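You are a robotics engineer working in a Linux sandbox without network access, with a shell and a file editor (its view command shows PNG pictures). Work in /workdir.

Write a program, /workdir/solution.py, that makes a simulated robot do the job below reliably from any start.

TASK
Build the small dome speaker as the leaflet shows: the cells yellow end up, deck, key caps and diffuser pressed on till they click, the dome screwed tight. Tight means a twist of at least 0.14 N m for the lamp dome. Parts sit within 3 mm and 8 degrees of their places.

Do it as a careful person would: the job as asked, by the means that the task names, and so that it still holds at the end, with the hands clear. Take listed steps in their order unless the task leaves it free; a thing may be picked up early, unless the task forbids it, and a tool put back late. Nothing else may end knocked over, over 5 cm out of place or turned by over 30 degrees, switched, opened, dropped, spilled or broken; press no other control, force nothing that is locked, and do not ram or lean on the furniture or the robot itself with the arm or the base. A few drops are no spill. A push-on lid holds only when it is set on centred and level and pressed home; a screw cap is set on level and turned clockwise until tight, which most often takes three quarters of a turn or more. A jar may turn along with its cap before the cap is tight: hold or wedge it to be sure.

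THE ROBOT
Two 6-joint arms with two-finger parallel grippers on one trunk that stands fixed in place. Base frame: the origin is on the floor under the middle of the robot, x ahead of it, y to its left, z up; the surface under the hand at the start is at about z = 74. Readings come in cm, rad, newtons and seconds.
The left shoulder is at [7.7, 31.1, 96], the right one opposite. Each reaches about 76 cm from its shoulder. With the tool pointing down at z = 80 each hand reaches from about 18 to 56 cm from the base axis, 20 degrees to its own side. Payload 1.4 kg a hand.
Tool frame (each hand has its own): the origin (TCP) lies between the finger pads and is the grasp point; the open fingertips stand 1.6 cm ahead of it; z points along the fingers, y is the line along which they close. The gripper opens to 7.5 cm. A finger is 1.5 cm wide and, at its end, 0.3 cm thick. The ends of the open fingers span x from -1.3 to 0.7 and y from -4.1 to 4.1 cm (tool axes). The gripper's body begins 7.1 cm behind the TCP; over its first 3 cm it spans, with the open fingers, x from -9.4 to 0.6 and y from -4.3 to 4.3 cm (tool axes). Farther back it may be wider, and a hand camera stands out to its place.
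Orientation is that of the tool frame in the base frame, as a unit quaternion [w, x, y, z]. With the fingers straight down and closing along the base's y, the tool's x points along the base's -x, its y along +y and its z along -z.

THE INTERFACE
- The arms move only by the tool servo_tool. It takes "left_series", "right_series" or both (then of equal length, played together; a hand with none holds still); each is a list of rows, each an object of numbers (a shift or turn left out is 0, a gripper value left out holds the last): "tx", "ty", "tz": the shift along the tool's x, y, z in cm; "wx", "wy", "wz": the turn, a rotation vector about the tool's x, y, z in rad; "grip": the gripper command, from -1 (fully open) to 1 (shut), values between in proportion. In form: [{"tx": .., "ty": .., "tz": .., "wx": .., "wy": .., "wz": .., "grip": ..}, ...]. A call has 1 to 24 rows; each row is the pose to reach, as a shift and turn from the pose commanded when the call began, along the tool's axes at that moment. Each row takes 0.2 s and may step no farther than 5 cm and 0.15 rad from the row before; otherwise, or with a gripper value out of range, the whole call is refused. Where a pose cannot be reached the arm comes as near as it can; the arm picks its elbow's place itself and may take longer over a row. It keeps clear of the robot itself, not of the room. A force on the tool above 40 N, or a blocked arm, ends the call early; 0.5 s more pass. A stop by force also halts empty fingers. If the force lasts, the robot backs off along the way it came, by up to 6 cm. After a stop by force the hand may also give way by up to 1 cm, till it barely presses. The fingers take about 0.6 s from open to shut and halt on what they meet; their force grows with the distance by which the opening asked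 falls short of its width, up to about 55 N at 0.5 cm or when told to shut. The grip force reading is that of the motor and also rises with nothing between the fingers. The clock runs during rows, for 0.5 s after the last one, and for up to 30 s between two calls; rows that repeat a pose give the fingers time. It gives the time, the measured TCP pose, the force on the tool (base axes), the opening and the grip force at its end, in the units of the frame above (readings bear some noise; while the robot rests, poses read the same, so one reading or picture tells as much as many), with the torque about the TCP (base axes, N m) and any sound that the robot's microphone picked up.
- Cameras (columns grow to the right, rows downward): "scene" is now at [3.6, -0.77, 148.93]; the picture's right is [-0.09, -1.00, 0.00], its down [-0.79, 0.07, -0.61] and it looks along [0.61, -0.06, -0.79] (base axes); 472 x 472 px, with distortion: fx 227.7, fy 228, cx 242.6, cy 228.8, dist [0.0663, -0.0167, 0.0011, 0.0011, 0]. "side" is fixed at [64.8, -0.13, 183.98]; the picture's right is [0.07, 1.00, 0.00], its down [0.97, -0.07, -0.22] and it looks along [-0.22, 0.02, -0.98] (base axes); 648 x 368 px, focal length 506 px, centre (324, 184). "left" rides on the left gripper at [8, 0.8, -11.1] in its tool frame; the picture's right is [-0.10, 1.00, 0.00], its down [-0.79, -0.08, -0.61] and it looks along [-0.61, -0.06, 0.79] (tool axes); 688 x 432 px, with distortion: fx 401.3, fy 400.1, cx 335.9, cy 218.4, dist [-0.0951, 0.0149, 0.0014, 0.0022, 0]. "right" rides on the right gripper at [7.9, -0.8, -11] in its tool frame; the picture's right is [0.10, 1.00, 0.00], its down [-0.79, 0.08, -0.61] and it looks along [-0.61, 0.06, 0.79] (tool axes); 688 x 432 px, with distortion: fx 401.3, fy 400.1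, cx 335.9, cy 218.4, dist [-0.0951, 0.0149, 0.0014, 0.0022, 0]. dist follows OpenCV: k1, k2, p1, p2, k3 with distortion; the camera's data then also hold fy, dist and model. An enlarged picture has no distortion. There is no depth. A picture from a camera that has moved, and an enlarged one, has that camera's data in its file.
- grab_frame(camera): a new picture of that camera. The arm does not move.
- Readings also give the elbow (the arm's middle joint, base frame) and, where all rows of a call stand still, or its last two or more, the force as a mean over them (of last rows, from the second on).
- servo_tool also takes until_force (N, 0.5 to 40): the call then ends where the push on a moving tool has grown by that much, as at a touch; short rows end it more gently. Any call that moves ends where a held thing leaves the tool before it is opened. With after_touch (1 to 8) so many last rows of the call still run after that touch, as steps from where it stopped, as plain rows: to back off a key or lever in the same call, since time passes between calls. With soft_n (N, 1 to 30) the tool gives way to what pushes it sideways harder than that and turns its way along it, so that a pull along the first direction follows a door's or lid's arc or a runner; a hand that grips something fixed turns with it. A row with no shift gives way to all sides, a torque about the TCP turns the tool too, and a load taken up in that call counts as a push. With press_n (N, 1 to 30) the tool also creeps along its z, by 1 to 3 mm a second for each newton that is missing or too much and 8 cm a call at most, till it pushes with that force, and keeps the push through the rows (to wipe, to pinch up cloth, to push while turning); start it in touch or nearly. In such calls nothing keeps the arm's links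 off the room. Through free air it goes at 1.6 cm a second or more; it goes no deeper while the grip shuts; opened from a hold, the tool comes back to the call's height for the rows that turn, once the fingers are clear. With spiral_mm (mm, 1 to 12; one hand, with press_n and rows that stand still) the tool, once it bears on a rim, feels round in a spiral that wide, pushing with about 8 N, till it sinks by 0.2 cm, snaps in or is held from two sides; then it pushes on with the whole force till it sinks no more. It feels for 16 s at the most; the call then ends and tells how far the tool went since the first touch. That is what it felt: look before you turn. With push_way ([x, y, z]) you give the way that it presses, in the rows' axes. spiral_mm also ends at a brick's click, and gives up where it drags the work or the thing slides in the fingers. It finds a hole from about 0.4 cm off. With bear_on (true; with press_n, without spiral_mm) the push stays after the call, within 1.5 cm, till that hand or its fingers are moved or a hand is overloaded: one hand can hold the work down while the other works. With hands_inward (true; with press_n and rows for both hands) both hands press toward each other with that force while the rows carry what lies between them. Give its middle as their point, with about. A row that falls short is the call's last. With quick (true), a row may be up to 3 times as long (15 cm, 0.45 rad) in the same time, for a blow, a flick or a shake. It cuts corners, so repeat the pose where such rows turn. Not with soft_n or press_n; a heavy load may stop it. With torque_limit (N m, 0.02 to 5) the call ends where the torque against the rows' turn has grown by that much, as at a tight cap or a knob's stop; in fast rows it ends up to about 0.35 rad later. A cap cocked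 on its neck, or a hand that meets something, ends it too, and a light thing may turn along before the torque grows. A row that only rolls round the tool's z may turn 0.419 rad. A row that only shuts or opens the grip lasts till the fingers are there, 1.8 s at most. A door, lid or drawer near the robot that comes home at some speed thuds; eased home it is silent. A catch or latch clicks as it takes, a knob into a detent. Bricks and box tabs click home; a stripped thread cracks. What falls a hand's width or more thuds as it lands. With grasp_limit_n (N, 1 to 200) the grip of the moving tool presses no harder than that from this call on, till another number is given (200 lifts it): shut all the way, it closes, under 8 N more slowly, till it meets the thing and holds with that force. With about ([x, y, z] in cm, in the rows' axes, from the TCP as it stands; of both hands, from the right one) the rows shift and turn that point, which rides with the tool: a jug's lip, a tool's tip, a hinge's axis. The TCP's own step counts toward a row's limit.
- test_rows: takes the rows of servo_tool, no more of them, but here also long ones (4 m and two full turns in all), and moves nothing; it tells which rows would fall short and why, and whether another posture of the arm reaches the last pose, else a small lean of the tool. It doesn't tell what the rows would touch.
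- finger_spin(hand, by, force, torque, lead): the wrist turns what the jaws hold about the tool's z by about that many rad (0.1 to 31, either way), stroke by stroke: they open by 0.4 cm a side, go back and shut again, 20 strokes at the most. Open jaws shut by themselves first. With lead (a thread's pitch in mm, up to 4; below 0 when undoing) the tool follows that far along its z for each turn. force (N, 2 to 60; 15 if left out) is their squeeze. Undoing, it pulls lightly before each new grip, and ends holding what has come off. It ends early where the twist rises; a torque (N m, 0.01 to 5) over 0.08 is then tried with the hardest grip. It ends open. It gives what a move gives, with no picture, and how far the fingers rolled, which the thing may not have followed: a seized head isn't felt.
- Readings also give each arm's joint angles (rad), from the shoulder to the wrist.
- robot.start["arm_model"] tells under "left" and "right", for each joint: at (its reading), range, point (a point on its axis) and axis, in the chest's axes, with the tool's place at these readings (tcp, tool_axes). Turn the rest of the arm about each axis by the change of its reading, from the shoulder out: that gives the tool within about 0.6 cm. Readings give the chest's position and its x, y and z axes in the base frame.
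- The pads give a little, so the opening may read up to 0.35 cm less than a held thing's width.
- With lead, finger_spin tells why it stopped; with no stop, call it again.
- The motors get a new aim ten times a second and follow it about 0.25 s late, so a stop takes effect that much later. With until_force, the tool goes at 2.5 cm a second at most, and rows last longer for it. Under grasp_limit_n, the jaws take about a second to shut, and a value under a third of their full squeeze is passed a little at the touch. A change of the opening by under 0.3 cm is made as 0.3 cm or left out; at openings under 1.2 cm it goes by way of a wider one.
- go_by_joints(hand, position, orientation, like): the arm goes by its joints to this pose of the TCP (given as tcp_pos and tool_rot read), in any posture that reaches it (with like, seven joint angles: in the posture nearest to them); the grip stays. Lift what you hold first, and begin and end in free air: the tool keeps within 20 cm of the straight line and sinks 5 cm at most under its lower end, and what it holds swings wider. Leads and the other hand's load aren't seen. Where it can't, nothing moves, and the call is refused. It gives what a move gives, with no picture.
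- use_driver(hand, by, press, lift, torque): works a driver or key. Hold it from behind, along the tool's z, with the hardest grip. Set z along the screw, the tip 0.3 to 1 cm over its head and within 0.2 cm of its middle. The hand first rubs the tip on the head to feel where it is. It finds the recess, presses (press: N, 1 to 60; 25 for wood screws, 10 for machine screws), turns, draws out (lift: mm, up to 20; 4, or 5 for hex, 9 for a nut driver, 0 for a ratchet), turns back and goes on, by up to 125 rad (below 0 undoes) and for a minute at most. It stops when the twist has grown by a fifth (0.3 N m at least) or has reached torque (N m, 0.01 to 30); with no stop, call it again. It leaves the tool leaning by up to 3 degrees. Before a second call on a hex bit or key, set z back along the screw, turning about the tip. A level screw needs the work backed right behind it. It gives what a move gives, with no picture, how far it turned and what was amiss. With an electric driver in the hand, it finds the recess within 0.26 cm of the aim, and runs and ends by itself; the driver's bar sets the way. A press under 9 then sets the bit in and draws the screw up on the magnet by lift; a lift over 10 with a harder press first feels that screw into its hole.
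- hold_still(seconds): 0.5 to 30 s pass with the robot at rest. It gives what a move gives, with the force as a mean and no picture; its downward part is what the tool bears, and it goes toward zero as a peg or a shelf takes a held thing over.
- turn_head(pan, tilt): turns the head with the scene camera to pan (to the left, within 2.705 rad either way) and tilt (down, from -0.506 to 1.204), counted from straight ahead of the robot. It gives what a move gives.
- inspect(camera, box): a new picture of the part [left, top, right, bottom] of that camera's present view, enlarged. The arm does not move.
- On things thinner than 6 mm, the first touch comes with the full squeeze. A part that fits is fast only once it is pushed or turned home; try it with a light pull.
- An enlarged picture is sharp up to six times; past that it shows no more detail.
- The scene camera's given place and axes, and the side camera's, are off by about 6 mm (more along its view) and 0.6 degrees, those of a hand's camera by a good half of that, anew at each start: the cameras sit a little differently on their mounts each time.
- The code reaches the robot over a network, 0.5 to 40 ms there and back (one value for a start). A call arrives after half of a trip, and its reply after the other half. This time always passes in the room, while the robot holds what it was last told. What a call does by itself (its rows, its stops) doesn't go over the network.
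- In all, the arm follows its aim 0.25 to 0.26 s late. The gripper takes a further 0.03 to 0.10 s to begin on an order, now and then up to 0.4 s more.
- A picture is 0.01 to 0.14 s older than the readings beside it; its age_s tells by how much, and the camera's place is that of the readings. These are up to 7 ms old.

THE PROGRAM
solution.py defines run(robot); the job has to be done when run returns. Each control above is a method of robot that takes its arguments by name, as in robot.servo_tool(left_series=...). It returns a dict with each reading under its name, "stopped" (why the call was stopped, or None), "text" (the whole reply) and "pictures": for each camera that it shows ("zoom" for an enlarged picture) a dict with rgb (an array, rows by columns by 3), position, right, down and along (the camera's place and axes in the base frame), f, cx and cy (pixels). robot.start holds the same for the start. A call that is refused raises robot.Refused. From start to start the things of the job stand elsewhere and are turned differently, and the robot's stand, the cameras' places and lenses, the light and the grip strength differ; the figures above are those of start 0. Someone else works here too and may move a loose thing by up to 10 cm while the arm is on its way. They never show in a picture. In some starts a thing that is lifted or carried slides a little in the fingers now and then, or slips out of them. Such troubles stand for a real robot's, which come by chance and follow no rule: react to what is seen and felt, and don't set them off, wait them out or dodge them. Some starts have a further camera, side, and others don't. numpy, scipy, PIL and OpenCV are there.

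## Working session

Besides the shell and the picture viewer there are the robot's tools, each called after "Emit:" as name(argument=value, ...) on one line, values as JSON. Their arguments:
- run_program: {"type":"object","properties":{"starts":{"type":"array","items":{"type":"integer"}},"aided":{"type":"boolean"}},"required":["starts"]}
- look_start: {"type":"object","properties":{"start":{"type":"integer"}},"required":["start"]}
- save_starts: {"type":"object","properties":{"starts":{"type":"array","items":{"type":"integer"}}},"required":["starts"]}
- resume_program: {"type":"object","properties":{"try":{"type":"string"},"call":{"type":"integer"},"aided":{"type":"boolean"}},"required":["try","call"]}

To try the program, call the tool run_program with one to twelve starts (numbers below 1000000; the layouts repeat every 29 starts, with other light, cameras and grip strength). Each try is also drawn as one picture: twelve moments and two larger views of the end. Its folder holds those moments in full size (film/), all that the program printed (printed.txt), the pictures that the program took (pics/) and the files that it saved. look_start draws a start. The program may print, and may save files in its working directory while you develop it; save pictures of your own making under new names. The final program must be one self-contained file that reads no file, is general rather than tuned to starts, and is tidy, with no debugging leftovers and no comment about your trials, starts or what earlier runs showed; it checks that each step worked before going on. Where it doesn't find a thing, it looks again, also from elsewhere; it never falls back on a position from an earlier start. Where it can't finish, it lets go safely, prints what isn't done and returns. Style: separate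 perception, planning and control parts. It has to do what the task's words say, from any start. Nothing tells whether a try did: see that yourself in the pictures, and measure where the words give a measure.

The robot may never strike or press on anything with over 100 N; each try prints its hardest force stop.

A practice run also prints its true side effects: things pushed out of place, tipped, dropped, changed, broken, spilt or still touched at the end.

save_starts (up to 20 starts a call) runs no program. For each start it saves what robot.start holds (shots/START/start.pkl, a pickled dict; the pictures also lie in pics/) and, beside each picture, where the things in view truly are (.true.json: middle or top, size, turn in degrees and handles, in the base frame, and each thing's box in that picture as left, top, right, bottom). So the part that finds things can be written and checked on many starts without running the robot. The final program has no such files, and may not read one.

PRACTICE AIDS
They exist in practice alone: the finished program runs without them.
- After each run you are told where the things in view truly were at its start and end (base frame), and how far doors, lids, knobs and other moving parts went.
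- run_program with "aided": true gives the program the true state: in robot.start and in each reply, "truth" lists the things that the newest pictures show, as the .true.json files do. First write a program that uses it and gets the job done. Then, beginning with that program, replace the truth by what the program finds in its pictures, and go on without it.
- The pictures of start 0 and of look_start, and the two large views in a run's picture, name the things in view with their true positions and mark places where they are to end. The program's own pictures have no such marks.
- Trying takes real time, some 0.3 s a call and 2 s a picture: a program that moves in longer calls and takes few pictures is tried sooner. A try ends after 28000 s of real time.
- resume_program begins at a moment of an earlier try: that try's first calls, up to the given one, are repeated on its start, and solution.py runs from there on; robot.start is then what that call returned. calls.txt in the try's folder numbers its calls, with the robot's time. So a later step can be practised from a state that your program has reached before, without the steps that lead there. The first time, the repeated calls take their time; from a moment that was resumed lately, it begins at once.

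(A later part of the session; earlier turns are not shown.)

```bash
cd /workdir; grep -h RESULT runs/031_*/log.txt; ./mk.sh; cp -r src dev/bak/src_031; wc -l solution.py; head -50 solution.py; cat mk.sh
```

```text
[154 202s] RESULT spacer OK 80
[245 309s] RESULT grille OK 91
[334 438s] RESULT deck OK 89
[418 531s] RESULT red key cap OK 84
[506 656s] RESULT diffuser OK 88
[596 763s] RESULT dome OK 90
[160 206s] RESULT cell OK 82
[248 301s] RESULT cell OK 88
[337 408s] RESULT grille OK 89
[425 534s] RESULT deck OK 88
[510 629s] RESULT red key cap OK 85
[593 720s] RESULT yellow key cap OK 83
[685 846s] RESULT diffuser OK 92
[769 944s] RESULT dome OK 84
[164 216s] RESULT board OK 84
[248 302s] RESULT spacer OK 84
[335 444s] RESULT deck OK 87
[418 536s] RESULT yellow key cap OK 83
[509 662s] RESULT diffuser OK 91
[160 206s] RESULT cell OK 85
[246 301s] RESULT cell OK 86
[333 406s] RESULT board OK 87
[414 495s] RESULT spacer OK 81
[504 639s] RESULT driver OK 90
[597 758s] RESULT grille OK 93
[676 848s] RESULT yellow key cap OK 79
[763 968s] RESULT diffuser OK 87
[852 1068s] RESULT dome OK 89
[166 210s] RESULT cell OK 84
[256 331s] RESULT driver OK 90
[347 438s] RESULT grille OK 91
[435 572s] RESULT deck OK 88
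[519 669s] RESULT red key cap OK 84
[605 794s] RESULT diffuser OK 86
[694 901s] RESULT dome OK 89
[277 359s] RESULT cell OK 197
[362 452s] RESULT cell OK 85
[455 564s] RESULT grille OK 93
[544 713s] RESULT deck OK 89
[634 839s] RESULT diffuser OK 90
[804 1035s] RESULT dome OK 170
[161 205s] RESULT cell OK 88
[249 313s] RESULT board OK 88
[334 402s] RESULT spacer OK 85
[417 524s] RESULT driver OK 83
[508 643s] RESULT grille OK 91
[600 787s] RESULT deck OK 92
[690 916s] RESULT diffuser OK 90
[159 210s] RESULT cell OK 80
[242 312s] RESULT board OK 83
[325 401s] RESULT spacer OK 83
[421 516s] RESULT grille OK 96
[503 648s] RESULT deck OK 82
[588 743s] RESULT red key cap OK 85
[677 870s] RESULT diffuser OK 89
[766 974s] RESULT dome OK 89
[169 214s] RESULT cell OK 84
[256 303s] RESULT cell OK 87
[340 409s] RESULT board OK 84
[424 498s] RESULT spacer OK 84
[510 624s] RESULT driver OK 86
[597 735s] RESULT grille OK 87
[687 834s] RESULT red key cap OK 90
[771 928s] RESULT yellow key cap OK 84
[858 1049s] RESULT diffuser OK 87
[951 1155s] RESULT dome OK 93
[167 231s] RESULT board OK 88
[335 424s] RESULT spacer OK 168
[426 526s] RESULT yellow key cap OK 91
[518 652s] RESULT diffuser OK 92
[156 197s] RESULT spacer OK 79
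[239 322s] RESULT driver OK 83
[331 435s] RESULT grille OK 92
[418 562s] RESULT deck OK 87
[498 652s] RESULT red key cap OK 80
[586 777s] RESULT diffuser OK 88
[674 883s] RESULT dome OK 88
[168 228s] RESULT board OK 94
[247 312s] RESULT spacer OK 79
[328 399s] RESULT spacer OK 81
[418 495s] RESULT yellow key cap OK 90
[509 615s] RESULT diffuser OK 91
[604 726s] RESULT dome OK 95
2254 solution.py
2254 solution.py
"""Builds the small dome speaker of the leaflet with two arms.

The file has five parts: geometry helpers, the shapes of the parts, perception,
motion planning and arm control, and the assembly itself.
Lengths are in cm, angles in rad, poses are 4 x 4 matrices.
"""
from copy import copy
from dataclasses import dataclass, replace
from functools import lru_cache
from itertools import product

import cv2
import numpy as np
from scipy.spatial import ConvexHull
from scipy.spatial.distance import cdist
from scipy.spatial.transform import Rotation

DEG, QUARTER = np.pi / 180, np.pi / 2


# ======================================================================
# Geometry helpers
# ======================================================================

def rot(vector):
    return cv2.Rodrigues(np.array(vector, float))[0]


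def rotvec(matrix):
    skew = 0.5 * np.array([matrix[2, 1] - matrix[1, 2], matrix[0, 2] - matrix[2, 0], matrix[1, 0] - matrix[0, 1]])
    sine, cosine = np.sqrt(skew @ skew), 0.5 * (matrix[0, 0] + matrix[1, 1] + matrix[2, 2] - 1)
    if cosine < -0.9:
        return Rotation.from_matrix(matrix).as_rotvec()
    return skew * np.arctan2(sine, cosine) / max(sine, 1e-12)


def pose(position=(0, 0, 0), rotation=None):
    out = np.eye(4)
    out[:3, 3] = position
    if rotation is not None:
        out[:3, :3] = rotation
    return out


def upright(x, y, z, yaw=0.0):
    return pose((x, y, z), rot((0, 0, yaw)))


def inverse(frame):
    return pose(-frame[:3, :3].T @ frame[:3, 3], frame[:3, :3].T)
#!/bin/bash
cd /workdir; cat src/*.py "$@" > solution.py; python3 -m py_compile solution.py && wc -l solution.py
```

Emit:
run_program(starts=[203,204,205,206,207,208,209,210,211,212,213,225], aided=false)

```text
start 203: the program ran to its end; ended at 968 s after 958 calls; force stops 0; side effects: none; picture: runs/032_start203/film.png
truly, at the start (base frame, cm): speaker foot middle [49.0, -6.7, 79.2], turned 94.0 degrees; battery cell middle [44.7, 22.7, 76.1], turned -90.0 degrees; battery cell middle [44.7, 17.2, 76.1], turned -90.0 degrees; circuit board middle [54.0, 23.2, 75.1], turned -65.0 degrees; spacer sleeve middle [44.7, 33.7, 75.2], turned -90.0 degrees; speaker driver middle [54.0, 35.2, 75.4], turned -120.0 degrees; grille sleeve middle [50.4, -40.2, 78.9], turned -102.0 degrees; lamp deck middle [53.7, -26.1, 75.4], turned -67.0 degrees; power key cap middle [45.4, -19.7, 74.9], turned -102.0 degrees; light key cap middle [44.4, -24.1, 74.9], turned -102.0 degrees; light diffuser middle [40.7, -41.2, 76.3], turned -102.0 degrees; lamp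 dome middle [43.8, -31.8, 77.6], turned -102.0 degrees; right speaker tray middle [48.9, -31.7, 74.7], turned -102.0 degrees; left speaker tray middle [50.5, 27.7, 74.7], turned -90.0 degrees
truly, at the end (base frame, cm): speaker foot middle [33.1, -0.3, 79.2], turned -94.0 degrees; battery cell middle [31.1, 1.2, 77.5], turned 136.0 degrees; battery cell middle [31.0, -1.5, 77.5], turned -124.0 degrees; circuit board middle [33.1, -0.3, 80.2], turned -94.0 degrees; spacer sleeve middle [33.3, 2.9, 80.5], turned -145.0 degrees; speaker driver middle [33.1, -0.3, 82.3], turned -94.0 degrees; grille sleeve middle [33.0, -0.3, 79.5], turned -48.0 degrees; lamp deck middle [33.1, -0.3, 84.6], turned -95.0 degrees; power key cap middle [29.9, 1.9, 85.1], turned 13.0 degrees; light key cap middle [29.6, -1.9, 85.1], turned -87.0 degrees; light diffuser middle [33.1, -0.3, 86.4], turned -38.0 degrees; lamp dome middle [33.1, -0.3, 87.7], turned -48.0 degrees; right speaker tray middle [48.9, -31.7, 74.7], turned -102.0 degrees; left speaker tray middle [50.5, 27.7, 74.7], turned -90.0 degrees
The speaker is built.

start 204: the program ran to its end; ended at 1000 s after 987 calls; force stops 0; side effects: none; picture: runs/032_start204/film.png
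truly, at the start (base frame, cm): speaker foot middle [57.6, -11.0, 79.2], turned 130.0 degrees; battery cell middle [44.7, 12.7, 76.1], turned -90.0 degrees; battery cell middle [44.7, 7.2, 76.1], turned -90.0 degrees; circuit board middle [54.0, 13.2, 75.1], turned -65.0 degrees; spacer sleeve middle [44.7, 23.7, 75.2], turned -90.0 degrees; spacer sleeve middle [44.7, 18.2, 75.2], turned -90.0 degrees; speaker driver middle [54.0, 25.2, 75.4], turned -120.0 degrees; grille sleeve middle [56.3, -47.7, 78.9], turned -85.0 degrees; lamp deck middle [55.3, -33.3, 75.4], turned -50.0 degrees; power key cap middle [45.4, -29.7, 74.9], turned -85.0 degrees; light key cap middle [45.8, -34.2, 74.9], turned -85.0 degrees; light diffuser middle [47.5, -51.6, 76.3], turned -85.0 degrees; lamp dome middle [47.5, -41.7, 77.6], turned -85.0 degrees; right speaker tray middle [52.4, -40.1, 74.7], turned -85.0 degrees; left speaker tray middle [50.5, 17.7, 74.7], turned -90.0 degrees
truly, at the end (base frame, cm): speaker foot middle [32.8, -0.8, 79.2], turned -95.0 degrees; battery cell middle [31.0, 0.8, 77.5], turned -25.0 degrees; battery cell middle [30.7, -1.9, 77.5], turned -115.0 degrees; circuit board middle [32.8, -0.7, 80.2], turned -95.0 degrees; spacer sleeve middle [32.6, -3.9, 80.5], turned -124.0 degrees; spacer sleeve middle [33.0, 2.5, 80.5], turned -126.0 degrees; speaker driver middle [32.8, -0.7, 82.3], turned -94.0 degrees; grille sleeve middle [32.9, -0.7, 79.5], turned -12.0 degrees; lamp deck middle [32.8, -0.8, 84.6], turned -95.0 degrees; power key cap middle [29.7, 1.4, 85.1], turned 40.0 degrees; light key cap middle [29.4, -2.4, 85.1], turned -50.0 degrees; light diffuser middle [32.8, -0.8, 86.4], turned -11.0 degrees; lamp dome middle [32.8, -0.8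, 87.7], turned -21.0 degrees; right speaker tray middle [52.4, -40.1, 74.7], turned -85.0 degrees; left speaker tray middle [50.5, 17.7, 74.7], turned -90.0 degrees
The speaker is built.

start 205: the program ran to its end; ended at 983 s after 992 calls; force stops 0; side effects: none; picture: runs/032_start205/film.png
truly, at the start (base frame, cm): speaker foot middle [48.2, -15.2, 79.2], turned -96.0 degrees; battery cell middle [44.7, 7.7, 76.1], turned -90.0 degrees; battery cell middle [44.7, 2.2, 76.1], turned -90.0 degrees; circuit board middle [54.0, 8.2, 75.1], turned -65.0 degrees; spacer sleeve middle [44.7, 18.7, 75.2], turned -90.0 degrees; spacer sleeve middle [44.7, 13.2, 75.2], turned -90.0 degrees; speaker driver middle [54.0, 20.2, 75.4], turned -120.0 degrees; grille sleeve middle [53.0, -52.8, 78.9], turned -99.0 degrees; lamp deck middle [55.5, -38.5, 75.4], turned -64.0 degrees; power key cap middle [46.8, -32.6, 74.9], turned -99.0 degrees; light key cap middle [46.1, -37.0, 74.9], turned -99.0 degrees; light diffuser middle [43.4, -54.3, 76.3], turned -99.0 degrees; lamp dome middle [45.9, -44.8, 77.6], turned -99.0 degrees; right speaker tray middle [51.1, -44.4, 74.7], turned -99.0 degrees; left speaker tray middle [50.5, 12.7, 74.7], turned -90.0 degrees
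truly, at the end (base frame, cm): speaker foot middle [32.7, -2.1, 79.2], turned -105.0 degrees; battery cell middle [30.4, -2.9, 77.5], turned -125.0 degrees; battery cell middle [31.1, -0.3, 77.5], turned 145.0 degrees; circuit board middle [32.7, -2.2, 80.2], turned -105.0 degrees; spacer sleeve middle [33.5, 0.9, 80.5], turned -144.0 degrees; spacer sleeve middle [31.8, -5.3, 80.5], turned -147.0 degrees; speaker driver middle [32.6, -2.1, 82.3], turned -105.0 degrees; grille sleeve middle [32.6, -2.1, 79.5], turned -35.0 degrees; lamp deck middle [32.7, -2.1, 84.6], turned -105.0 degrees; power key cap middle [30.0, 0.6, 85.1], turned -135.0 degrees; light key cap middle [29.0, -3.1, 85.1], turned -75.0 degrees; light diffuser middle [32.7, -2.1, 86.4], turned -64.0 degrees; lamp dome middle [32.7, -2.1, 87.7], turned -54.0 degrees; right speaker tray middle [51.1, -44.4, 74.7], turned -99.0 degrees
The speaker is built.

start 206: the program ran to its end; ended at 990 s after 971 calls; force stops 0; side effects: none; picture: runs/032_start206/film.png
truly, at the start (base frame, cm): speaker foot middle [56.6, -2.4, 79.2], turned 102.0 degrees; battery cell middle [44.7, 17.7, 76.1], turned -90.0 degrees; battery cell middle [44.7, 12.2, 76.1], turned -90.0 degrees; circuit board middle [54.0, 18.2, 75.1], turned -65.0 degrees; spacer sleeve middle [44.7, 28.7, 75.2], turned -90.0 degrees; spacer sleeve middle [44.7, 23.2, 75.2], turned -90.0 degrees; speaker driver middle [54.0, 30.2, 75.4], turned -120.0 degrees; grille sleeve middle [51.1, -45.8, 78.9], turned -104.0 degrees; lamp deck middle [54.8, -31.7, 75.4], turned -69.0 degrees; power key cap middle [46.6, -25.2, 74.9], turned -104.0 degrees; light key cap middle [45.5, -29.5, 74.9], turned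 -104.0 degrees; light diffuser middle [41.4, -46.5, 76.3], turned -104.0 degrees; lamp dome middle [44.7, -37.2, 77.6], turned -104.0 degrees; left speaker tray middle [50.5, 22.7, 74.7], turned -90.0 degrees; right speaker tray middle [49.8, -37.2, 74.7], turned -104.0 degrees
truly, at the end (base frame, cm): speaker foot middle [33.2, -0.5, 79.2], turned -115.0 degrees; battery cell middle [31.9, 1.6, 77.5], turned -57.0 degrees; battery cell middle [30.8, -0.8, 77.5], turned -137.0 degrees; circuit board middle [33.2, -0.5, 80.2], turned -116.0 degrees; spacer sleeve middle [31.8, -3.4, 80.5], turned -146.0 degrees; spacer sleeve middle [34.5, 2.4, 80.5], turned -124.0 degrees; speaker driver middle [33.1, -0.5, 82.3], turned -115.0 degrees; grille sleeve middle [33.2, -0.5, 79.5], turned -42.0 degrees; lamp deck middle [33.2, -0.5, 84.6], turned -115.0 degrees; power key cap middle [31.0, 2.6, 85.1], turned 0.0 degrees; light key cap middle [29.4, -0.8, 85.1], turned -90.0 degrees; light diffuser middle [33.2, -0.5, 86.4], turned -30.0 degrees; lamp dome middle [33.2, -0.5, 87.7], turned -40.0 degrees; right speaker tray middle [49.8, -37.3, 74.7], turned -104.0 degrees; left speaker tray middle [50.5, 22.7, 74.7], turned -90.0 degrees
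The speaker is built.

start 207: the program ran to its end; ended at 974 s after 985 calls; force stops 0; side effects: none; picture: runs/032_start207/film.png
truly, at the start (base frame, cm): speaker foot middle [51.3, -21.6, 79.2], turned 77.0 degrees; battery cell middle [44.7, 7.7, 76.1], turned -90.0 degrees; battery cell middle [44.7, 2.2, 76.1], turned -90.0 degrees; circuit board middle [54.0, 8.2, 75.1], turned -65.0 degrees; spacer sleeve middle [44.7, 18.7, 75.2], turned -90.0 degrees; spacer sleeve middle [44.7, 13.2, 75.2], turned -90.0 degrees; speaker driver middle [54.0, 20.2, 75.4], turned -120.0 degrees; grille sleeve middle [55.6, -52.1, 78.9], turned -81.0 degrees; lamp deck middle [53.7, -37.8, 75.4], turned -46.0 degrees; power key cap middle [43.6, -34.8, 74.9], turned -81.0 degrees; light key cap middle [44.3, -39.2, 74.9], turned -81.0 degrees; light diffuser middle [47.0, -56.5, 76.3], turned -81.0 degrees; lamp dome middle [46.5, -46.7, 77.6], turned -81.0 degrees; right speaker tray middle [51.2, -44.7, 74.7], turned -81.0 degrees; left speaker tray middle [50.5, 12.7, 74.7], turned -90.0 degrees
truly, at the end (base frame, cm): speaker foot middle [32.8, -0.5, 79.2], turned -97.0 degrees; battery cell middle [30.7, -1.6, 77.5], turned -117.0 degrees; battery cell middle [31.0, 1.1, 77.5], turned -8.0 degrees; circuit board middle [32.8, -0.6, 80.2], turned -97.0 degrees; spacer sleeve middle [33.1, 2.7, 80.5], turned -127.0 degrees; spacer sleeve middle [32.4, -3.7, 80.5], turned -127.0 degrees; speaker driver middle [32.8, -0.5, 82.3], turned -97.0 degrees; grille sleeve middle [32.8, -0.6, 79.5], turned 11.0 degrees; lamp deck middle [32.8, -0.5, 84.6], turned -97.0 degrees; power key cap middle [29.8, 1.8, 85.1], turned 51.0 degrees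; light key cap middle [29.3, -2.0, 85.1], turned -38.0 degrees; light diffuser middle [32.8, -0.5, 86.4], turned 2.0 degrees; lamp dome middle [32.8, -0.5, 87.7], turned -9.0 degrees; right speaker tray middle [51.2, -44.7, 74.7], turned -81.0 degrees
The speaker is built.

start 208: the program ran to its end; ended at 991 s after 992 calls; force stops 0; side effects: none; picture: runs/032_start208/film.png
truly, at the start (base frame, cm): speaker foot middle [58.7, 3.0, 79.2], turned 27.0 degrees; battery cell middle [44.7, 22.7, 76.1], turned -90.0 degrees; battery cell middle [44.7, 17.2, 76.1], turned -90.0 degrees; circuit board middle [54.0, 23.2, 75.1], turned -65.0 degrees; spacer sleeve middle [44.7, 33.7, 75.2], turned -90.0 degrees; spacer sleeve middle [44.7, 28.2, 75.2], turned -90.0 degrees; speaker driver middle [54.0, 35.2, 75.4], turned -120.0 degrees; grille sleeve middle [54.0, -41.3, 78.9], turned -93.0 degrees; lamp deck middle [55.1, -26.9, 75.4], turned -58.0 degrees; power key cap middle [45.9, -21.8, 74.9], turned -93.0 degrees; light diffuser middle [44.7, -43.8, 76.3], turned -93.0 degrees; lamp dome middle [46.2, -34.1, 77.6], turned -93.0 degrees; right speaker tray middle [51.3, -33.1, 74.7], turned -93.0 degrees; left speaker tray middle [50.5, 27.7, 74.7], turned -90.0 degrees
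truly, at the end (base frame, cm): speaker foot middle [30.5, 1.5, 79.2], turned -73.0 degrees; battery cell middle [28.2, 2.2, 77.5], turned 157.0 degrees; battery cell middle [29.0, -0.3, 77.5], turned -109.0 degrees; circuit board middle [30.5, 1.5, 80.2], turned -72.0 degrees; spacer sleeve middle [29.5, 4.6, 80.5], turned -146.0 degrees; spacer sleeve middle [31.4, -1.6, 80.5], turned -136.0 degrees; speaker driver middle [30.5, 1.5, 82.3], turned -73.0 degrees; grille sleeve middle [30.5, 1.5, 79.5], turned -25.0 degrees; lamp deck middle [30.5, 1.5, 84.6], turned -73.0 degrees; power key cap middle [26.8, 2.4, 85.1], turned -107.0 degrees; light key cap middle [27.9, -1.3, 85.1], turned -58.0 degrees; light diffuser middle [30.5, 1.5, 86.4], turned 1.0 degrees; lamp dome middle [30.5, 1.5, 87.7], turned -38.0 degrees; right speaker tray middle [51.3, -33.1, 74.7], turned -93.0 degrees; left speaker tray middle [50.5, 27.7, 74.7], turned -90.0 degrees
The speaker is built.

start 209: the program ran to its end; ended at 1019 s after 1045 calls; force stops 0; side effects: none; picture: runs/032_start209/film.png
truly, at the start (base frame, cm): speaker foot middle [54.3, -13.7, 79.2], turned -90.0 degrees; battery cell middle [49.7, 7.7, 76.1], turned -90.0 degrees; battery cell middle [49.7, 2.2, 76.1], turned -90.0 degrees; circuit board middle [59.0, 8.2, 75.1], turned -65.0 degrees; spacer sleeve middle [49.7, 18.7, 75.2], turned -90.0 degrees; spacer sleeve middle [49.7, 13.2, 75.2], turned -90.0 degrees; speaker driver middle [59.0, 20.2, 75.4], turned -120.0 degrees; grille sleeve middle [59.7, -55.2, 78.9], turned -94.0 degrees; lamp deck middle [60.9, -40.7, 75.4], turned -59.0 degrees; power key cap middle [51.8, -35.6, 74.9], turned -94.0 degrees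; light key cap middle [51.5, -40.1, 74.9], turned -94.0 degrees; light diffuser middle [50.3, -57.5, 76.3], turned -94.0 degrees; lamp dome middle [51.9, -47.8, 77.6], turned -94.0 degrees; right speaker tray middle [57.0, -47.0, 74.7], turned -94.0 degrees; left speaker tray middle [55.5, 12.7, 74.7], turned -90.0 degrees
truly, at the end (base frame, cm): speaker foot middle [32.6, -1.3, 79.2], turned -93.0 degrees; battery cell middle [30.7, 0.2, 77.5], turned 155.0 degrees; battery cell middle [30.6, -2.5, 77.5], turned -113.0 degrees; circuit board middle [32.6, -1.3, 80.2], turned -93.0 degrees; spacer sleeve middle [32.8, 1.9, 80.5], turned -142.0 degrees; spacer sleeve middle [32.4, -4.4, 80.5], turned -135.0 degrees; speaker driver middle [32.6, -1.3, 82.3], turned -93.0 degrees; grille sleeve middle [32.6, -1.2, 79.5], turned -49.0 degrees; lamp deck middle [32.6, -1.3, 84.6], turned -93.0 degrees; power key cap middle [29.4, 0.8, 85.1], turned -118.0 degrees; light key cap middle [29.2, -3.0, 85.1], turned -6.0 degrees; light diffuser middle [32.6, -1.3, 86.4], turned -18.0 degrees; lamp dome middle [32.6, -1.3, 87.7], turned -38.0 degrees; right speaker tray middle [57.0, -47.0, 74.7], turned -94.0 degrees
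The speaker is built.

start 210: the program ran to its end; ended at 968 s after 947 calls; force stops 0; side effects: none; picture: runs/032_start210/film.png
truly, at the start (base frame, cm): speaker foot middle [57.0, -4.2, 79.2], turned 68.0 degrees; battery cell middle [44.7, 22.7, 76.1], turned -90.0 degrees; battery cell middle [44.7, 17.2, 76.1], turned -90.0 degrees; circuit board middle [54.0, 23.2, 75.1], turned -65.0 degrees; spacer sleeve middle [44.7, 33.7, 75.2], turned -90.0 degrees; speaker driver middle [54.0, 35.2, 75.4], turned -120.0 degrees; grille sleeve middle [52.3, -37.2, 78.9], turned -92.0 degrees; lamp deck middle [53.0, -22.7, 75.4], turned -57.0 degrees; power key cap middle [43.7, -17.9, 74.9], turned -92.0 degrees; light key cap middle [43.5, -22.4, 74.9], turned -92.0 degrees; light diffuser middle [43.0, -39.9, 76.3], turned -92.0 degrees; lamp dome middle [44.3, -30.2, 77.6], turned -92.0 degrees; right speaker tray middle [49.3, -29.1, 74.7], turned -92.0 degrees; left speaker tray middle [50.5, 27.7, 74.7], turned -90.0 degrees
truly, at the end (base frame, cm): speaker foot middle [32.0, -0.1, 79.2], turned -38.0 degrees; battery cell middle [29.7, -0.8, 77.5], turned -167.0 degrees; battery cell middle [31.8, -2.4, 77.5], turned -76.0 degrees; circuit board middle [32.0, 0.0, 80.2], turned -37.0 degrees; spacer sleeve middle [29.4, 1.9, 80.5], turned -157.0 degrees; speaker driver middle [31.9, -0.1, 82.3], turned -38.0 degrees; grille sleeve middle [31.9, -0.1, 79.5], turned -70.0 degrees; lamp deck middle [32.0, -0.1, 84.5], turned -39.0 degrees; power key cap middle [28.4, -1.5, 85.1], turned -88.0 degrees; light key cap middle [31.4, -3.8, 85.1], turned -19.0 degrees; light diffuser middle [32.0, -0.1, 86.4], turned -39.0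 degrees; lamp dome middle [32.0, -0.1, 87.7], turned -48.0 degrees; left speaker tray middle [50.5, 27.7, 74.7], turned -90.0 degrees; right speaker tray middle [49.3, -29.1, 74.7], turned -92.0 degrees
The speaker is built.

start 211: the program ran to its end; ended at 968 s after 972 calls; force stops 0; side effects: none; picture: runs/032_start211/film.png
truly, at the start (base frame, cm): speaker foot middle [58.5, -3.8, 79.2], turned 47.0 degrees; battery cell middle [45.8, 22.7, 76.1], turned -89.0 degrees; battery cell middle [45.8, 17.2, 76.1], turned -89.0 degrees; circuit board middle [55.1, 23.3, 75.1], turned -64.0 degrees; spacer sleeve middle [45.6, 33.7, 75.2], turned -89.0 degrees; spacer sleeve middle [45.7, 28.2, 75.2], turned -89.0 degrees; speaker driver middle [54.9, 35.3, 75.4], turned -119.0 degrees; grille sleeve middle [48.9, -39.0, 78.9], turned -110.0 degrees; lamp deck middle [54.1, -25.5, 75.4], turned -75.0 degrees; power key cap middle [46.7, -18.0, 74.9], turned -110.0 degrees; light key cap middle [45.2, -22.3, 74.9], turned -110.0 degrees; light diffuser middle [39.2, -38.7, 76.3], turned -110.0 degrees; lamp dome middle [43.5, -29.8, 77.6], turned -110.0 degrees; right speaker tray middle [48.6, -30.4, 74.7], turned -110.0 degrees; left speaker tray middle [51.5, 27.7, 74.7], turned -89.0 degrees
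truly, at the end (base frame, cm): speaker foot middle [31.8, 0.3, 79.2], turned -63.0 degrees; battery cell middle [29.5, 0.5, 77.5], turned 168.0 degrees; battery cell middle [30.7, -1.8, 77.5], turned -92.0 degrees; circuit board middle [31.8, 0.3, 80.2], turned -63.0 degrees; spacer sleeve middle [30.3, 3.1, 80.5], turned -142.0 degrees; speaker driver middle [31.8, 0.3, 82.3], turned -63.0 degrees; grille sleeve middle [31.8, 0.3, 79.5], turned -30.0 degrees; lamp deck middle [31.8, 0.3, 84.6], turned -63.0 degrees; power key cap middle [28.0, 0.4, 85.1], turned -112.0 degrees; light key cap middle [29.8, -2.9, 85.1], turned -63.0 degrees; light diffuser middle [31.8, 0.3, 86.4], turned -43.0 degrees; lamp dome middle [31.8, 0.3, 87.7], turned -63.0 degrees; right speaker tray middle [48.6, -30.4, 74.7], turned -110.0 degrees; left speaker tray middle [51.5, 27.7, 74.7], turned -89.0 degrees
The speaker is built.

start 212: the program ran to its end; ended at 1009 s after 1005 calls; force stops 0; side effects: none; picture: runs/032_start212/film.png
truly, at the start (base frame, cm): speaker foot middle [57.6, -6.1, 79.2], turned -161.0 degrees; battery cell middle [44.7, 22.7, 76.1], turned -90.0 degrees; battery cell middle [44.7, 17.2, 76.1], turned -90.0 degrees; circuit board middle [54.0, 23.2, 75.1], turned -65.0 degrees; spacer sleeve middle [44.7, 33.7, 75.2], turned -90.0 degrees; speaker driver middle [54.0, 35.2, 75.4], turned -120.0 degrees; grille sleeve middle [52.0, -41.0, 78.9], turned -95.0 degrees; lamp deck middle [53.7, -26.6, 75.4], turned -60.0 degrees; power key cap middle [44.7, -21.2, 74.9], turned -95.0 degrees; light key cap middle [44.2, -25.7, 74.9], turned -95.0 degrees; light diffuser middle [42.6, -43.1, 76.3], turned -95.0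 degrees; lamp dome middle [44.5, -33.5, 77.6], turned -95.0 degrees; right speaker tray middle [49.6, -32.8, 74.7], turned -95.0 degrees; left speaker tray middle [50.5, 27.7, 74.7], turned -90.0 degrees
truly, at the end (base frame, cm): speaker foot middle [30.7, -0.5, 79.2], turned -95.0 degrees; battery cell middle [28.8, 1.0, 77.5], turned 137.0 degrees; battery cell middle [28.6, -1.7, 77.5], turned -123.0 degrees; circuit board middle [30.6, -0.5, 80.2], turned -95.0 degrees; spacer sleeve middle [31.0, 2.7, 80.5], turned -152.0 degrees; speaker driver middle [30.7, -0.5, 82.3], turned -95.0 degrees; grille sleeve middle [30.7, -0.5, 79.5], turned -37.0 degrees; lamp deck middle [30.7, -0.5, 84.6], turned -95.0 degrees; power key cap middle [27.6, 1.7, 85.1], turned 22.0 degrees; light key cap middle [27.2, -2.1, 85.1], turned -78.0 degrees; light diffuser middle [30.7, -0.5, 86.4], turned -39.0 degrees; lamp dome middle [30.7, -0.5, 87.7], turned -48.0 degrees; left speaker tray middle [50.5, 27.7, 74.7], turned -90.0 degrees; right speaker tray middle [49.6, -32.8, 74.7], turned -95.0 degrees
The speaker is built.

start 213: the program ran to its end; ended at 972 s after 969 calls; force stops 0; side effects: none; picture: runs/032_start213/film.png
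truly, at the start (base frame, cm): speaker foot middle [55.1, -11.0, 79.2], turned -83.0 degrees; battery cell middle [44.7, 17.7, 76.1], turned -90.0 degrees; battery cell middle [44.7, 12.2, 76.1], turned -90.0 degrees; circuit board middle [54.0, 18.2, 75.1], turned -65.0 degrees; spacer sleeve middle [44.7, 28.7, 75.2], turned -90.0 degrees; spacer sleeve middle [44.7, 23.2, 75.2], turned -90.0 degrees; speaker driver middle [54.0, 30.2, 75.4], turned -120.0 degrees; grille sleeve middle [55.6, -44.7, 78.9], turned -83.0 degrees; lamp deck middle [54.2, -30.2, 75.4], turned -48.0 degrees; power key cap middle [44.3, -26.9, 74.9], turned -83.0 degrees; light key cap middle [44.8, -31.3, 74.9], turned -83.0 degrees; light diffuser middle [46.8, -48.7, 76.3], turned -83.0 degrees; lamp dome middle [46.7, -38.9, 77.6], turned -83.0 degrees; left speaker tray middle [50.5, 22.7, 74.7], turned -90.0 degrees; right speaker tray middle [51.5, -37.1, 74.7], turned -83.0 degrees
truly, at the end (base frame, cm): speaker foot middle [32.5, 0.3, 79.2], turned -85.0 degrees; battery cell middle [30.6, -1.2, 77.5], turned -115.0 degrees; battery cell middle [30.4, 1.5, 77.5], turned 167.0 degrees; circuit board middle [32.5, 0.3, 80.2], turned -85.0 degrees; spacer sleeve middle [32.7, -2.9, 80.5], turned -144.0 degrees; spacer sleeve middle [32.2, 3.5, 80.5], turned -135.0 degrees; speaker driver middle [32.5, 0.3, 82.3], turned -85.0 degrees; grille sleeve middle [32.5, 0.3, 79.5], turned -17.0 degrees; lamp deck middle [32.5, 0.3, 84.6], turned -86.0 degrees; power key cap middle [29.1, 2.0, 85.1], turned -108.0 degrees; light key cap middle [29.3, -1.8, 85.1], turned -48.0 degrees; light diffuser middle [32.5, 0.3, 86.4], turned -28.0 degrees; lamp dome middle [32.5, 0.3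, 87.7], turned -29.0 degrees; right speaker tray middle [51.5, -37.1, 74.7], turned -83.0 degrees; left speaker tray middle [50.5, 22.7, 74.7], turned -90.0 degrees
The speaker is built.

start 225: the program ran to its end; ended at 975 s after 965 calls; force stops 0; side effects: none; picture: runs/032_start225/film.png
truly, at the start (base frame, cm): speaker foot middle [57.9, -1.4, 79.2], turned 132.0 degrees; battery cell middle [44.7, 22.7, 76.1], turned -90.0 degrees; battery cell middle [44.7, 17.2, 76.1], turned -90.0 degrees; circuit board middle [54.0, 23.2, 75.1], turned -65.0 degrees; speaker driver middle [54.0, 35.2, 75.4], turned -120.0 degrees; grille sleeve middle [51.2, -37.4, 78.9], turned -98.0 degrees; lamp deck middle [53.5, -23.1, 75.4], turned -63.0 degrees; power key cap middle [44.8, -17.3, 74.9], turned -98.0 degrees; light key cap middle [44.1, -21.7, 74.9], turned -98.0 degrees; light diffuser middle [41.6, -39.1, 76.3], turned -98.0 degrees; lamp dome middle [44.0, -29.5, 77.6], turned -98.0 degrees; right speaker tray middle [49.1, -29.0, 74.7], turned -98.0 degrees; left speaker tray middle [50.5, 27.7, 74.7], turned -90.0 degrees
truly, at the end (base frame, cm): speaker foot middle [32.4, -0.5, 79.2], turned -106.0 degrees; battery cell middle [30.8, 1.3, 77.5], turned -56.0 degrees; battery cell middle [30.1, -1.3, 77.5], turned -136.0 degrees; circuit board middle [32.3, -0.5, 80.2], turned -106.0 degrees; speaker driver middle [32.3, -0.5, 82.3], turned -105.0 degrees; grille sleeve middle [32.4, -0.5, 79.5], turned -43.0 degrees; lamp deck middle [32.4, -0.5, 84.6], turned -106.0 degrees; power key cap middle [29.7, 2.2, 85.1], turned -4.0 degrees; light key cap middle [28.7, -1.5, 85.1], turned -94.0 degrees; light diffuser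 middle [32.4, -0.5, 86.4], turned -14.0 degrees; lamp dome middle [32.4, -0.5, 87.7], turned -50.0 degrees; right speaker tray middle [49.1, -29.0, 74.7], turned -98.0 degrees; left speaker tray middle [50.5, 27.7, 74.7], turned -90.0 degrees
The speaker is built.
```

```bash
cd /workdir; cat src/*.py | cmp - solution.py && echo "solution.py = tidy build"; ls runs/032_start203; for d in runs/032_*; do echo "== $d"; cat $d/printed.txt | tail -5; done; tail -25 runs/032_start203/calls.txt | cut -c1-260
```

```text
solution.py = tidy build
calls.txt
film
film.png
pics
printed.txt
solution.py
== runs/032_start203
The speaker is built.
== runs/032_start204
The speaker is built.
== runs/032_start205
The speaker is built.
== runs/032_start206
The speaker is built.
== runs/032_start207
The speaker is built.
== runs/032_start208
The speaker is built.
== runs/032_start209
The speaker is built.
== runs/032_start210
The speaker is built.
== runs/032_start211
The speaker is built.
== runs/032_start212
The speaker is built.
== runs/032_start213
The speaker is built.
== runs/032_start225
The speaker is built.
934 934.2 s servo_tool
935 935.1 s servo_tool
936 936.0 s servo_tool
937 937.0 s servo_tool
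938 937.9 s servo_tool
939 938.8 s servo_tool
940 939.7 s servo_tool
941 940.6 s servo_tool
942 942.2 s servo_tool
943 943.1 s servo_tool
944 945.4 s servo_tool
945 945.4 s inspect
946 949.2 s inspect
947 949.3 s inspect
948 951.0 s servo_tool
949 951.7 s servo_tool
950 952.5 s servo_tool
951 953.2 s servo_tool
952 957.1 s servo_tool
953 958.5 s servo_tool
954 959.2 s servo_tool
955 960.0 s servo_tool
956 964.0 s servo_tool
957 967.1 s servo_tool
958 967.8 s servo_tool
```

View /workdir/runs/032_start225/film.png

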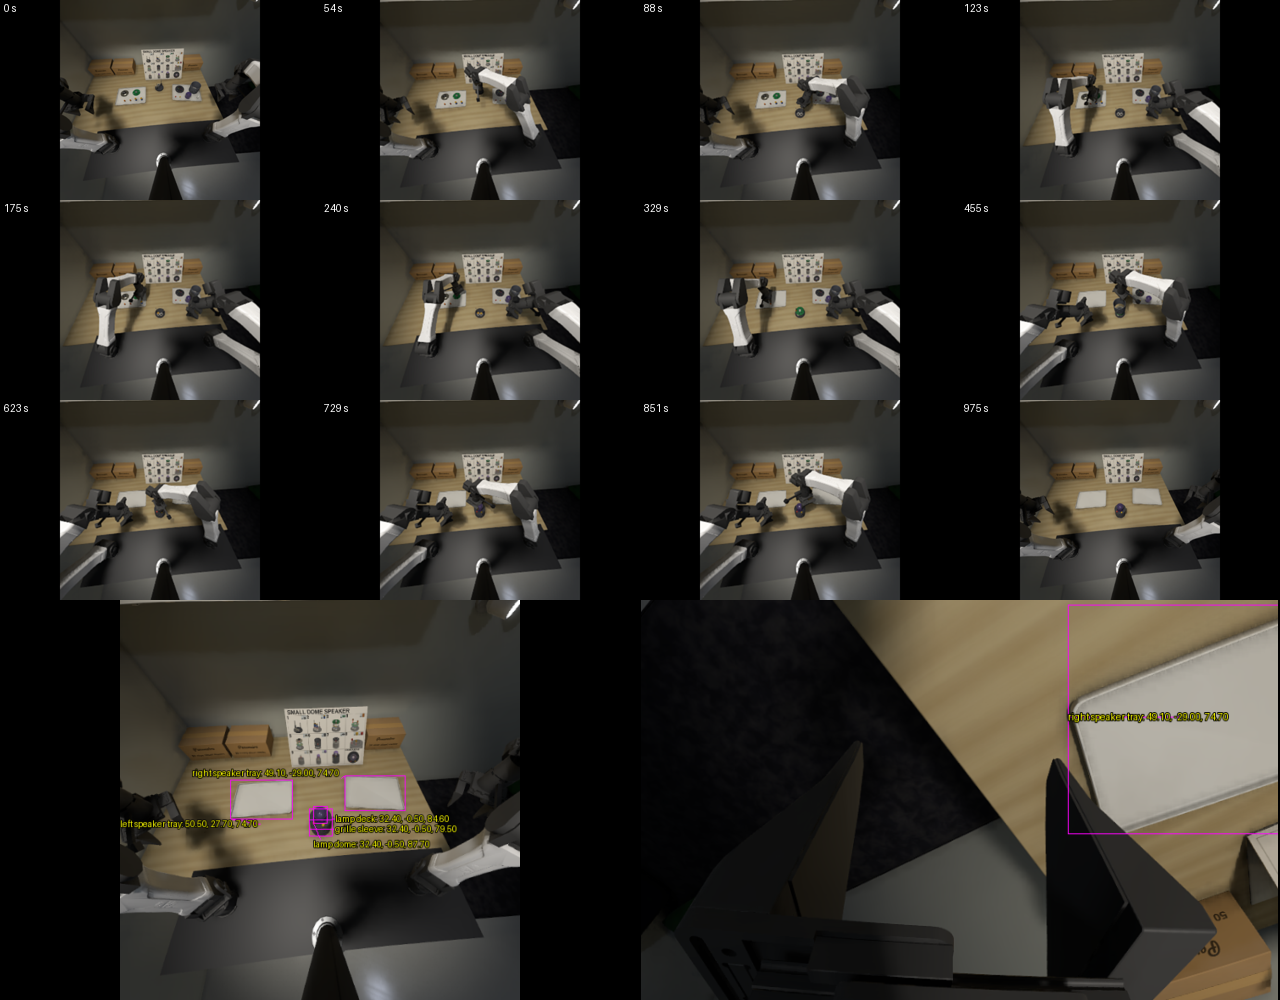

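```bash
cd /workdir; ls runs/032_start209/film; cat > dev/check032.py <<'EOF'
import numpy as np
# true end places copied from the reply of run 032: foot, cells, board, driver, grille, deck, caps, diffuser, dome
R = {
203: dict(foot=(33.1,-0.3,-94), cell=[(31.1,1.2),(31.0,-1.5)], board=(33.1,-0.3,-94), sp=[(33.3,2.9)], driver=(33.1,-0.3,-94), grille=(33.0,-0.3), deck=(33.1,-0.3,-95), red=(29.9,1.9), yel=(29.6,-1.9), dif=(33.1,-0.3), dome=(33.1,-0.3)),
204: dict(foot=(32.8,-0.8,-95), cell=[(31.0,0.8),(30.7,-1.9)], board=(32.8,-0.7,-95), sp=[(32.6,-3.9),(33.0,2.5)], driver=(32.8,-0.7,-94), grille=(32.9,-0.7), deck=(32.8,-0.8,-95), red=(29.7,1.4), yel=(29.4,-2.4), dif=(32.8,-0.8), dome=(32.8,-0.8)),
205: dict(foot=(32.7,-2.1,-105), cell=[(30.4,-2.9),(31.1,-0.3)], board=(32.7,-2.2,-105), sp=[(33.5,0.9),(31.8,-5.3)], driver=(32.6,-2.1,-105), grille=(32.6,-2.1), deck=(32.7,-2.1,-105), red=(30.0,0.6), yel=(29.0,-3.1), dif=(32.7,-2.1), dome=(32.7,-2.1)),
206: dict(foot=(33.2,-0.5,-115), cell=[(31.9,1.6),(30.8,-0.8)], board=(33.2,-0.5,-116), sp=[(31.8,-3.4),(34.5,2.4)], driver=(33.1,-0.5,-115), grille=(33.2,-0.5), deck=(33.2,-0.5,-115), red=(31.0,2.6), yel=(29.4,-0.8), dif=(33.2,-0.5), dome=(33.2,-0.5)),
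207: dict(foot=(32.8,-0.5,-97), cell=[(30.7,-1.6),(31.0,1.1)], board=(32.8,-0.6,-97), sp=[(33.1,2.7),(32.4,-3.7)], driver=(32.8,-0.5,-97), grille=(32.8,-0.6), deck=(32.8,-0.5,-97), red=(29.8,1.8), yel=(29.3,-2.0), dif=(32.8,-0.5), dome=(32.8,-0.5)),
208: dict(foot=(30.5,1.5,-73), cell=[(28.2,2.2),(29.0,-0.3)], board=(30.5,1.5,-72), sp=[(29.5,4.6),(31.4,-1.6)], driver=(30.5,1.5,-73), grille=(30.5,1.5), deck=(30.5,1.5,-73), red=(26.8,2.4), yel=(27.9,-1.3), dif=(30.5,1.5), dome=(30.5,1.5)),
209: dict(foot=(32.6,-1.3,-93), cell=[(30.7,0.2),(30.6,-2.5)], board=(32.6,-1.3,-93), sp=[(32.8,1.9),(32.4,-4.4)], driver=(32.6,-1.3,-93), grille=(32.6,-1.2), deck=(32.6,-1.3,-93), red=(29.4,0.8), yel=(29.2,-3.0), dif=(32.6,-1.3), dome=(32.6,-1.3)),
210: dict(foot=(32.0,-0.1,-38), cell=[(29.7,-0.8),(31.8,-2.4)], board=(32.0,0.0,-37), sp=[(29.4,1.9)], driver=(31.9,-0.1,-38), grille=(31.9,-0.1), deck=(32.0,-0.1,-39), red=(28.4,-1.5), yel=(31.4,-3.8), dif=(32.0,-0.1), dome=(32.0,-0.1)),
211: dict(foot=(31.8,0.3,-63), cell=[(29.5,0.5),(30.7,-1.8)], board=(31.8,0.3,-63), sp=[(30.3,3.1)], driver=(31.8,0.3,-63), grille=(31.8,0.3), deck=(31.8,0.3,-63), red=(28.0,0.4), yel=(29.8,-2.9), dif=(31.8,0.3), dome=(31.8,0.3)),
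212: dict(foot=(30.7,-0.5,-95), cell=[(28.8,1.0),(28.6,-1.7)], board=(30.6,-0.5,-95), sp=[(31.0,2.7)], driver=(30.7,-0.5,-95), grille=(30.7,-0.5), deck=(30.7,-0.5,-95), red=(27.6,1.7), yel=(27.2,-2.1), dif=(30.7,-0.5), dome=(30.7,-0.5)),
213: dict(foot=(32.5,0.3,-85), cell=[(30.6,-1.2),(30.4,1.5)], board=(32.5,0.3,-85), sp=[(32.7,-2.9),(32.2,3.5)], driver=(32.5,0.3,-85), grille=(32.5,0.3), deck=(32.5,0.3,-86), red=(29.1,2.0), yel=(29.3,-1.8), dif=(32.5,0.3), dome=(32.5,0.3)),
225: dict(foot=(32.4,-0.5,-106), cell=[(30.8,1.3),(30.1,-1.3)], board=(32.3,-0.5,-106), sp=[], driver=(32.3,-0.5,-105), grille=(32.4,-0.5), deck=(32.4,-0.5,-106), red=(29.7,2.2), yel=(28.7,-1.5), dif=(32.4,-0.5), dome=(32.4,-0.5)),
}
for s, r in R.items():
    f = np.array(r['foot'][:2]); a = np.radians(r['foot'][2]); M = np.array([[np.cos(a), np.sin(a)], [-np.sin(a), np.cos(a)]])
    loc = lambda p: np.round(M @ (np.array(p[:2]) - f), 1).tolist()
    axis = max(np.hypot(*(np.array(r[k][:2]) - f)) for k in ('board', 'driver', 'grille', 'deck', 'dif', 'dome'))
    yaw = max(abs(r[k][2] - r['foot'][2]) for k in ('board', 'driver', 'deck'))
    print(s, 'axis %.2f yaw %d' % (axis, yaw), 'cells', sorted(map(loc, r['cell'])), 'sp', sorted(map(loc, r['sp'])), 'red', loc(r['red']), 'yel', loc(r['yel']))
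EOF
python3 dev/check032.py
python3 - <<'EOF'
from PIL import Image, ImageDraw
import glob
ds = sorted(glob.glob('/workdir/runs/032_*'))
W=Image.new('RGB',(4*400,3*300))
for i,d in enumerate(ds):
    fs=sorted(glob.glob(d+'/film/*'))
    im=Image.open(d+'/film.png').crop((1020,400,1220,600))
    cand=[f for f in fs if 'scene' in f] or fs
    im=Image.open(cand[-1] if 'scene' in cand[-1] else fs[11]).convert('RGB')
    w,h=im.size
    im=im.crop((int(w*.15),int(h*.25),int(w*.85),int(h*.775))).resize((400,300),Image.LANCZOS)
    ImageDraw.Draw(im).text((5,5),d[-3:],fill=(255,255,0))
    W.paste(im,((i%4)*400,(i//4)*300))
W.save('/workdir/dev/ends032.png')
EOF
```

```text
00_0s.png
01_51s.png
02_88s.png
03_126s.png
04_175s.png
05_243s.png
06_369s.png
07_510s.png
08_664s.png
09_778s.png
10_910s.png
11_1019s.png
203 axis 0.10 yaw 1 cells [[-1.4, -2.1], [1.3, -2.0]] sp [[-3.2, -0.0]] red [-2.0, -3.3] yel [1.8, -3.4]
204 axis 0.14 yaw 1 cells [[-1.4, -1.9], [1.3, -2.0]] sp [[-3.3, -0.1], [3.1, 0.1]] red [-1.9, -3.3] yel [1.9, -3.2]
205 axis 0.10 yaw 0 cells [[-1.3, -2.0], [1.4, -2.0]] sp [[-3.1, -0.0], [3.3, -0.0]] red [-1.9, -3.3] yel [1.9, -3.3]
206 axis 0.10 yaw 1 cells [[-1.4, -2.1], [1.3, -2.0]] sp [[-3.2, -0.0], [3.2, -0.0]] red [-1.9, -3.3] yel [1.9, -3.3]
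207 axis 0.10 yaw 0 cells [[-1.4, -2.0], [1.3, -2.0]] sp [[-3.2, -0.1], [3.2, -0.0]] red [-1.9, -3.3] yel [1.9, -3.3]
208 axis 0.00 yaw 1 cells [[-1.3, -2.0], [1.3, -2.0]] sp [[-3.3, -0.0], [3.2, -0.0]] red [-1.9, -3.3] yel [1.9, -3.3]
209 axis 0.10 yaw 0 cells [[-1.4, -2.0], [1.3, -1.9]] sp [[-3.2, 0.0], [3.1, -0.0]] red [-1.9, -3.3] yel [1.9, -3.3]
210 axis 0.10 yaw 1 cells [[-1.4, -2.0], [1.3, -1.9]] sp [[-3.3, -0.0]] red [-2.0, -3.3] yel [1.8, -3.3]
211 axis 0.00 yaw 0 cells [[-1.2, -2.0], [1.4, -1.9]] sp [[-3.2, -0.1]] red [-1.8, -3.3] yel [1.9, -3.2]
212 axis 0.10 yaw 0 cells [[-1.3, -2.0], [1.4, -2.0]] sp [[-3.2, 0.0]] red [-1.9, -3.3] yel [1.9, -3.3]
213 axis 0.00 yaw 1 cells [[-1.4, -2.0], [1.3, -2.0]] sp [[-3.2, -0.0], [3.2, -0.1]] red [-2.0, -3.2] yel [1.8, -3.4]
225 axis 0.10 yaw 1 cells [[-1.3, -2.0], [1.4, -2.0]] sp [] red [-1.9, -3.3] yel [2.0, -3.3]
```

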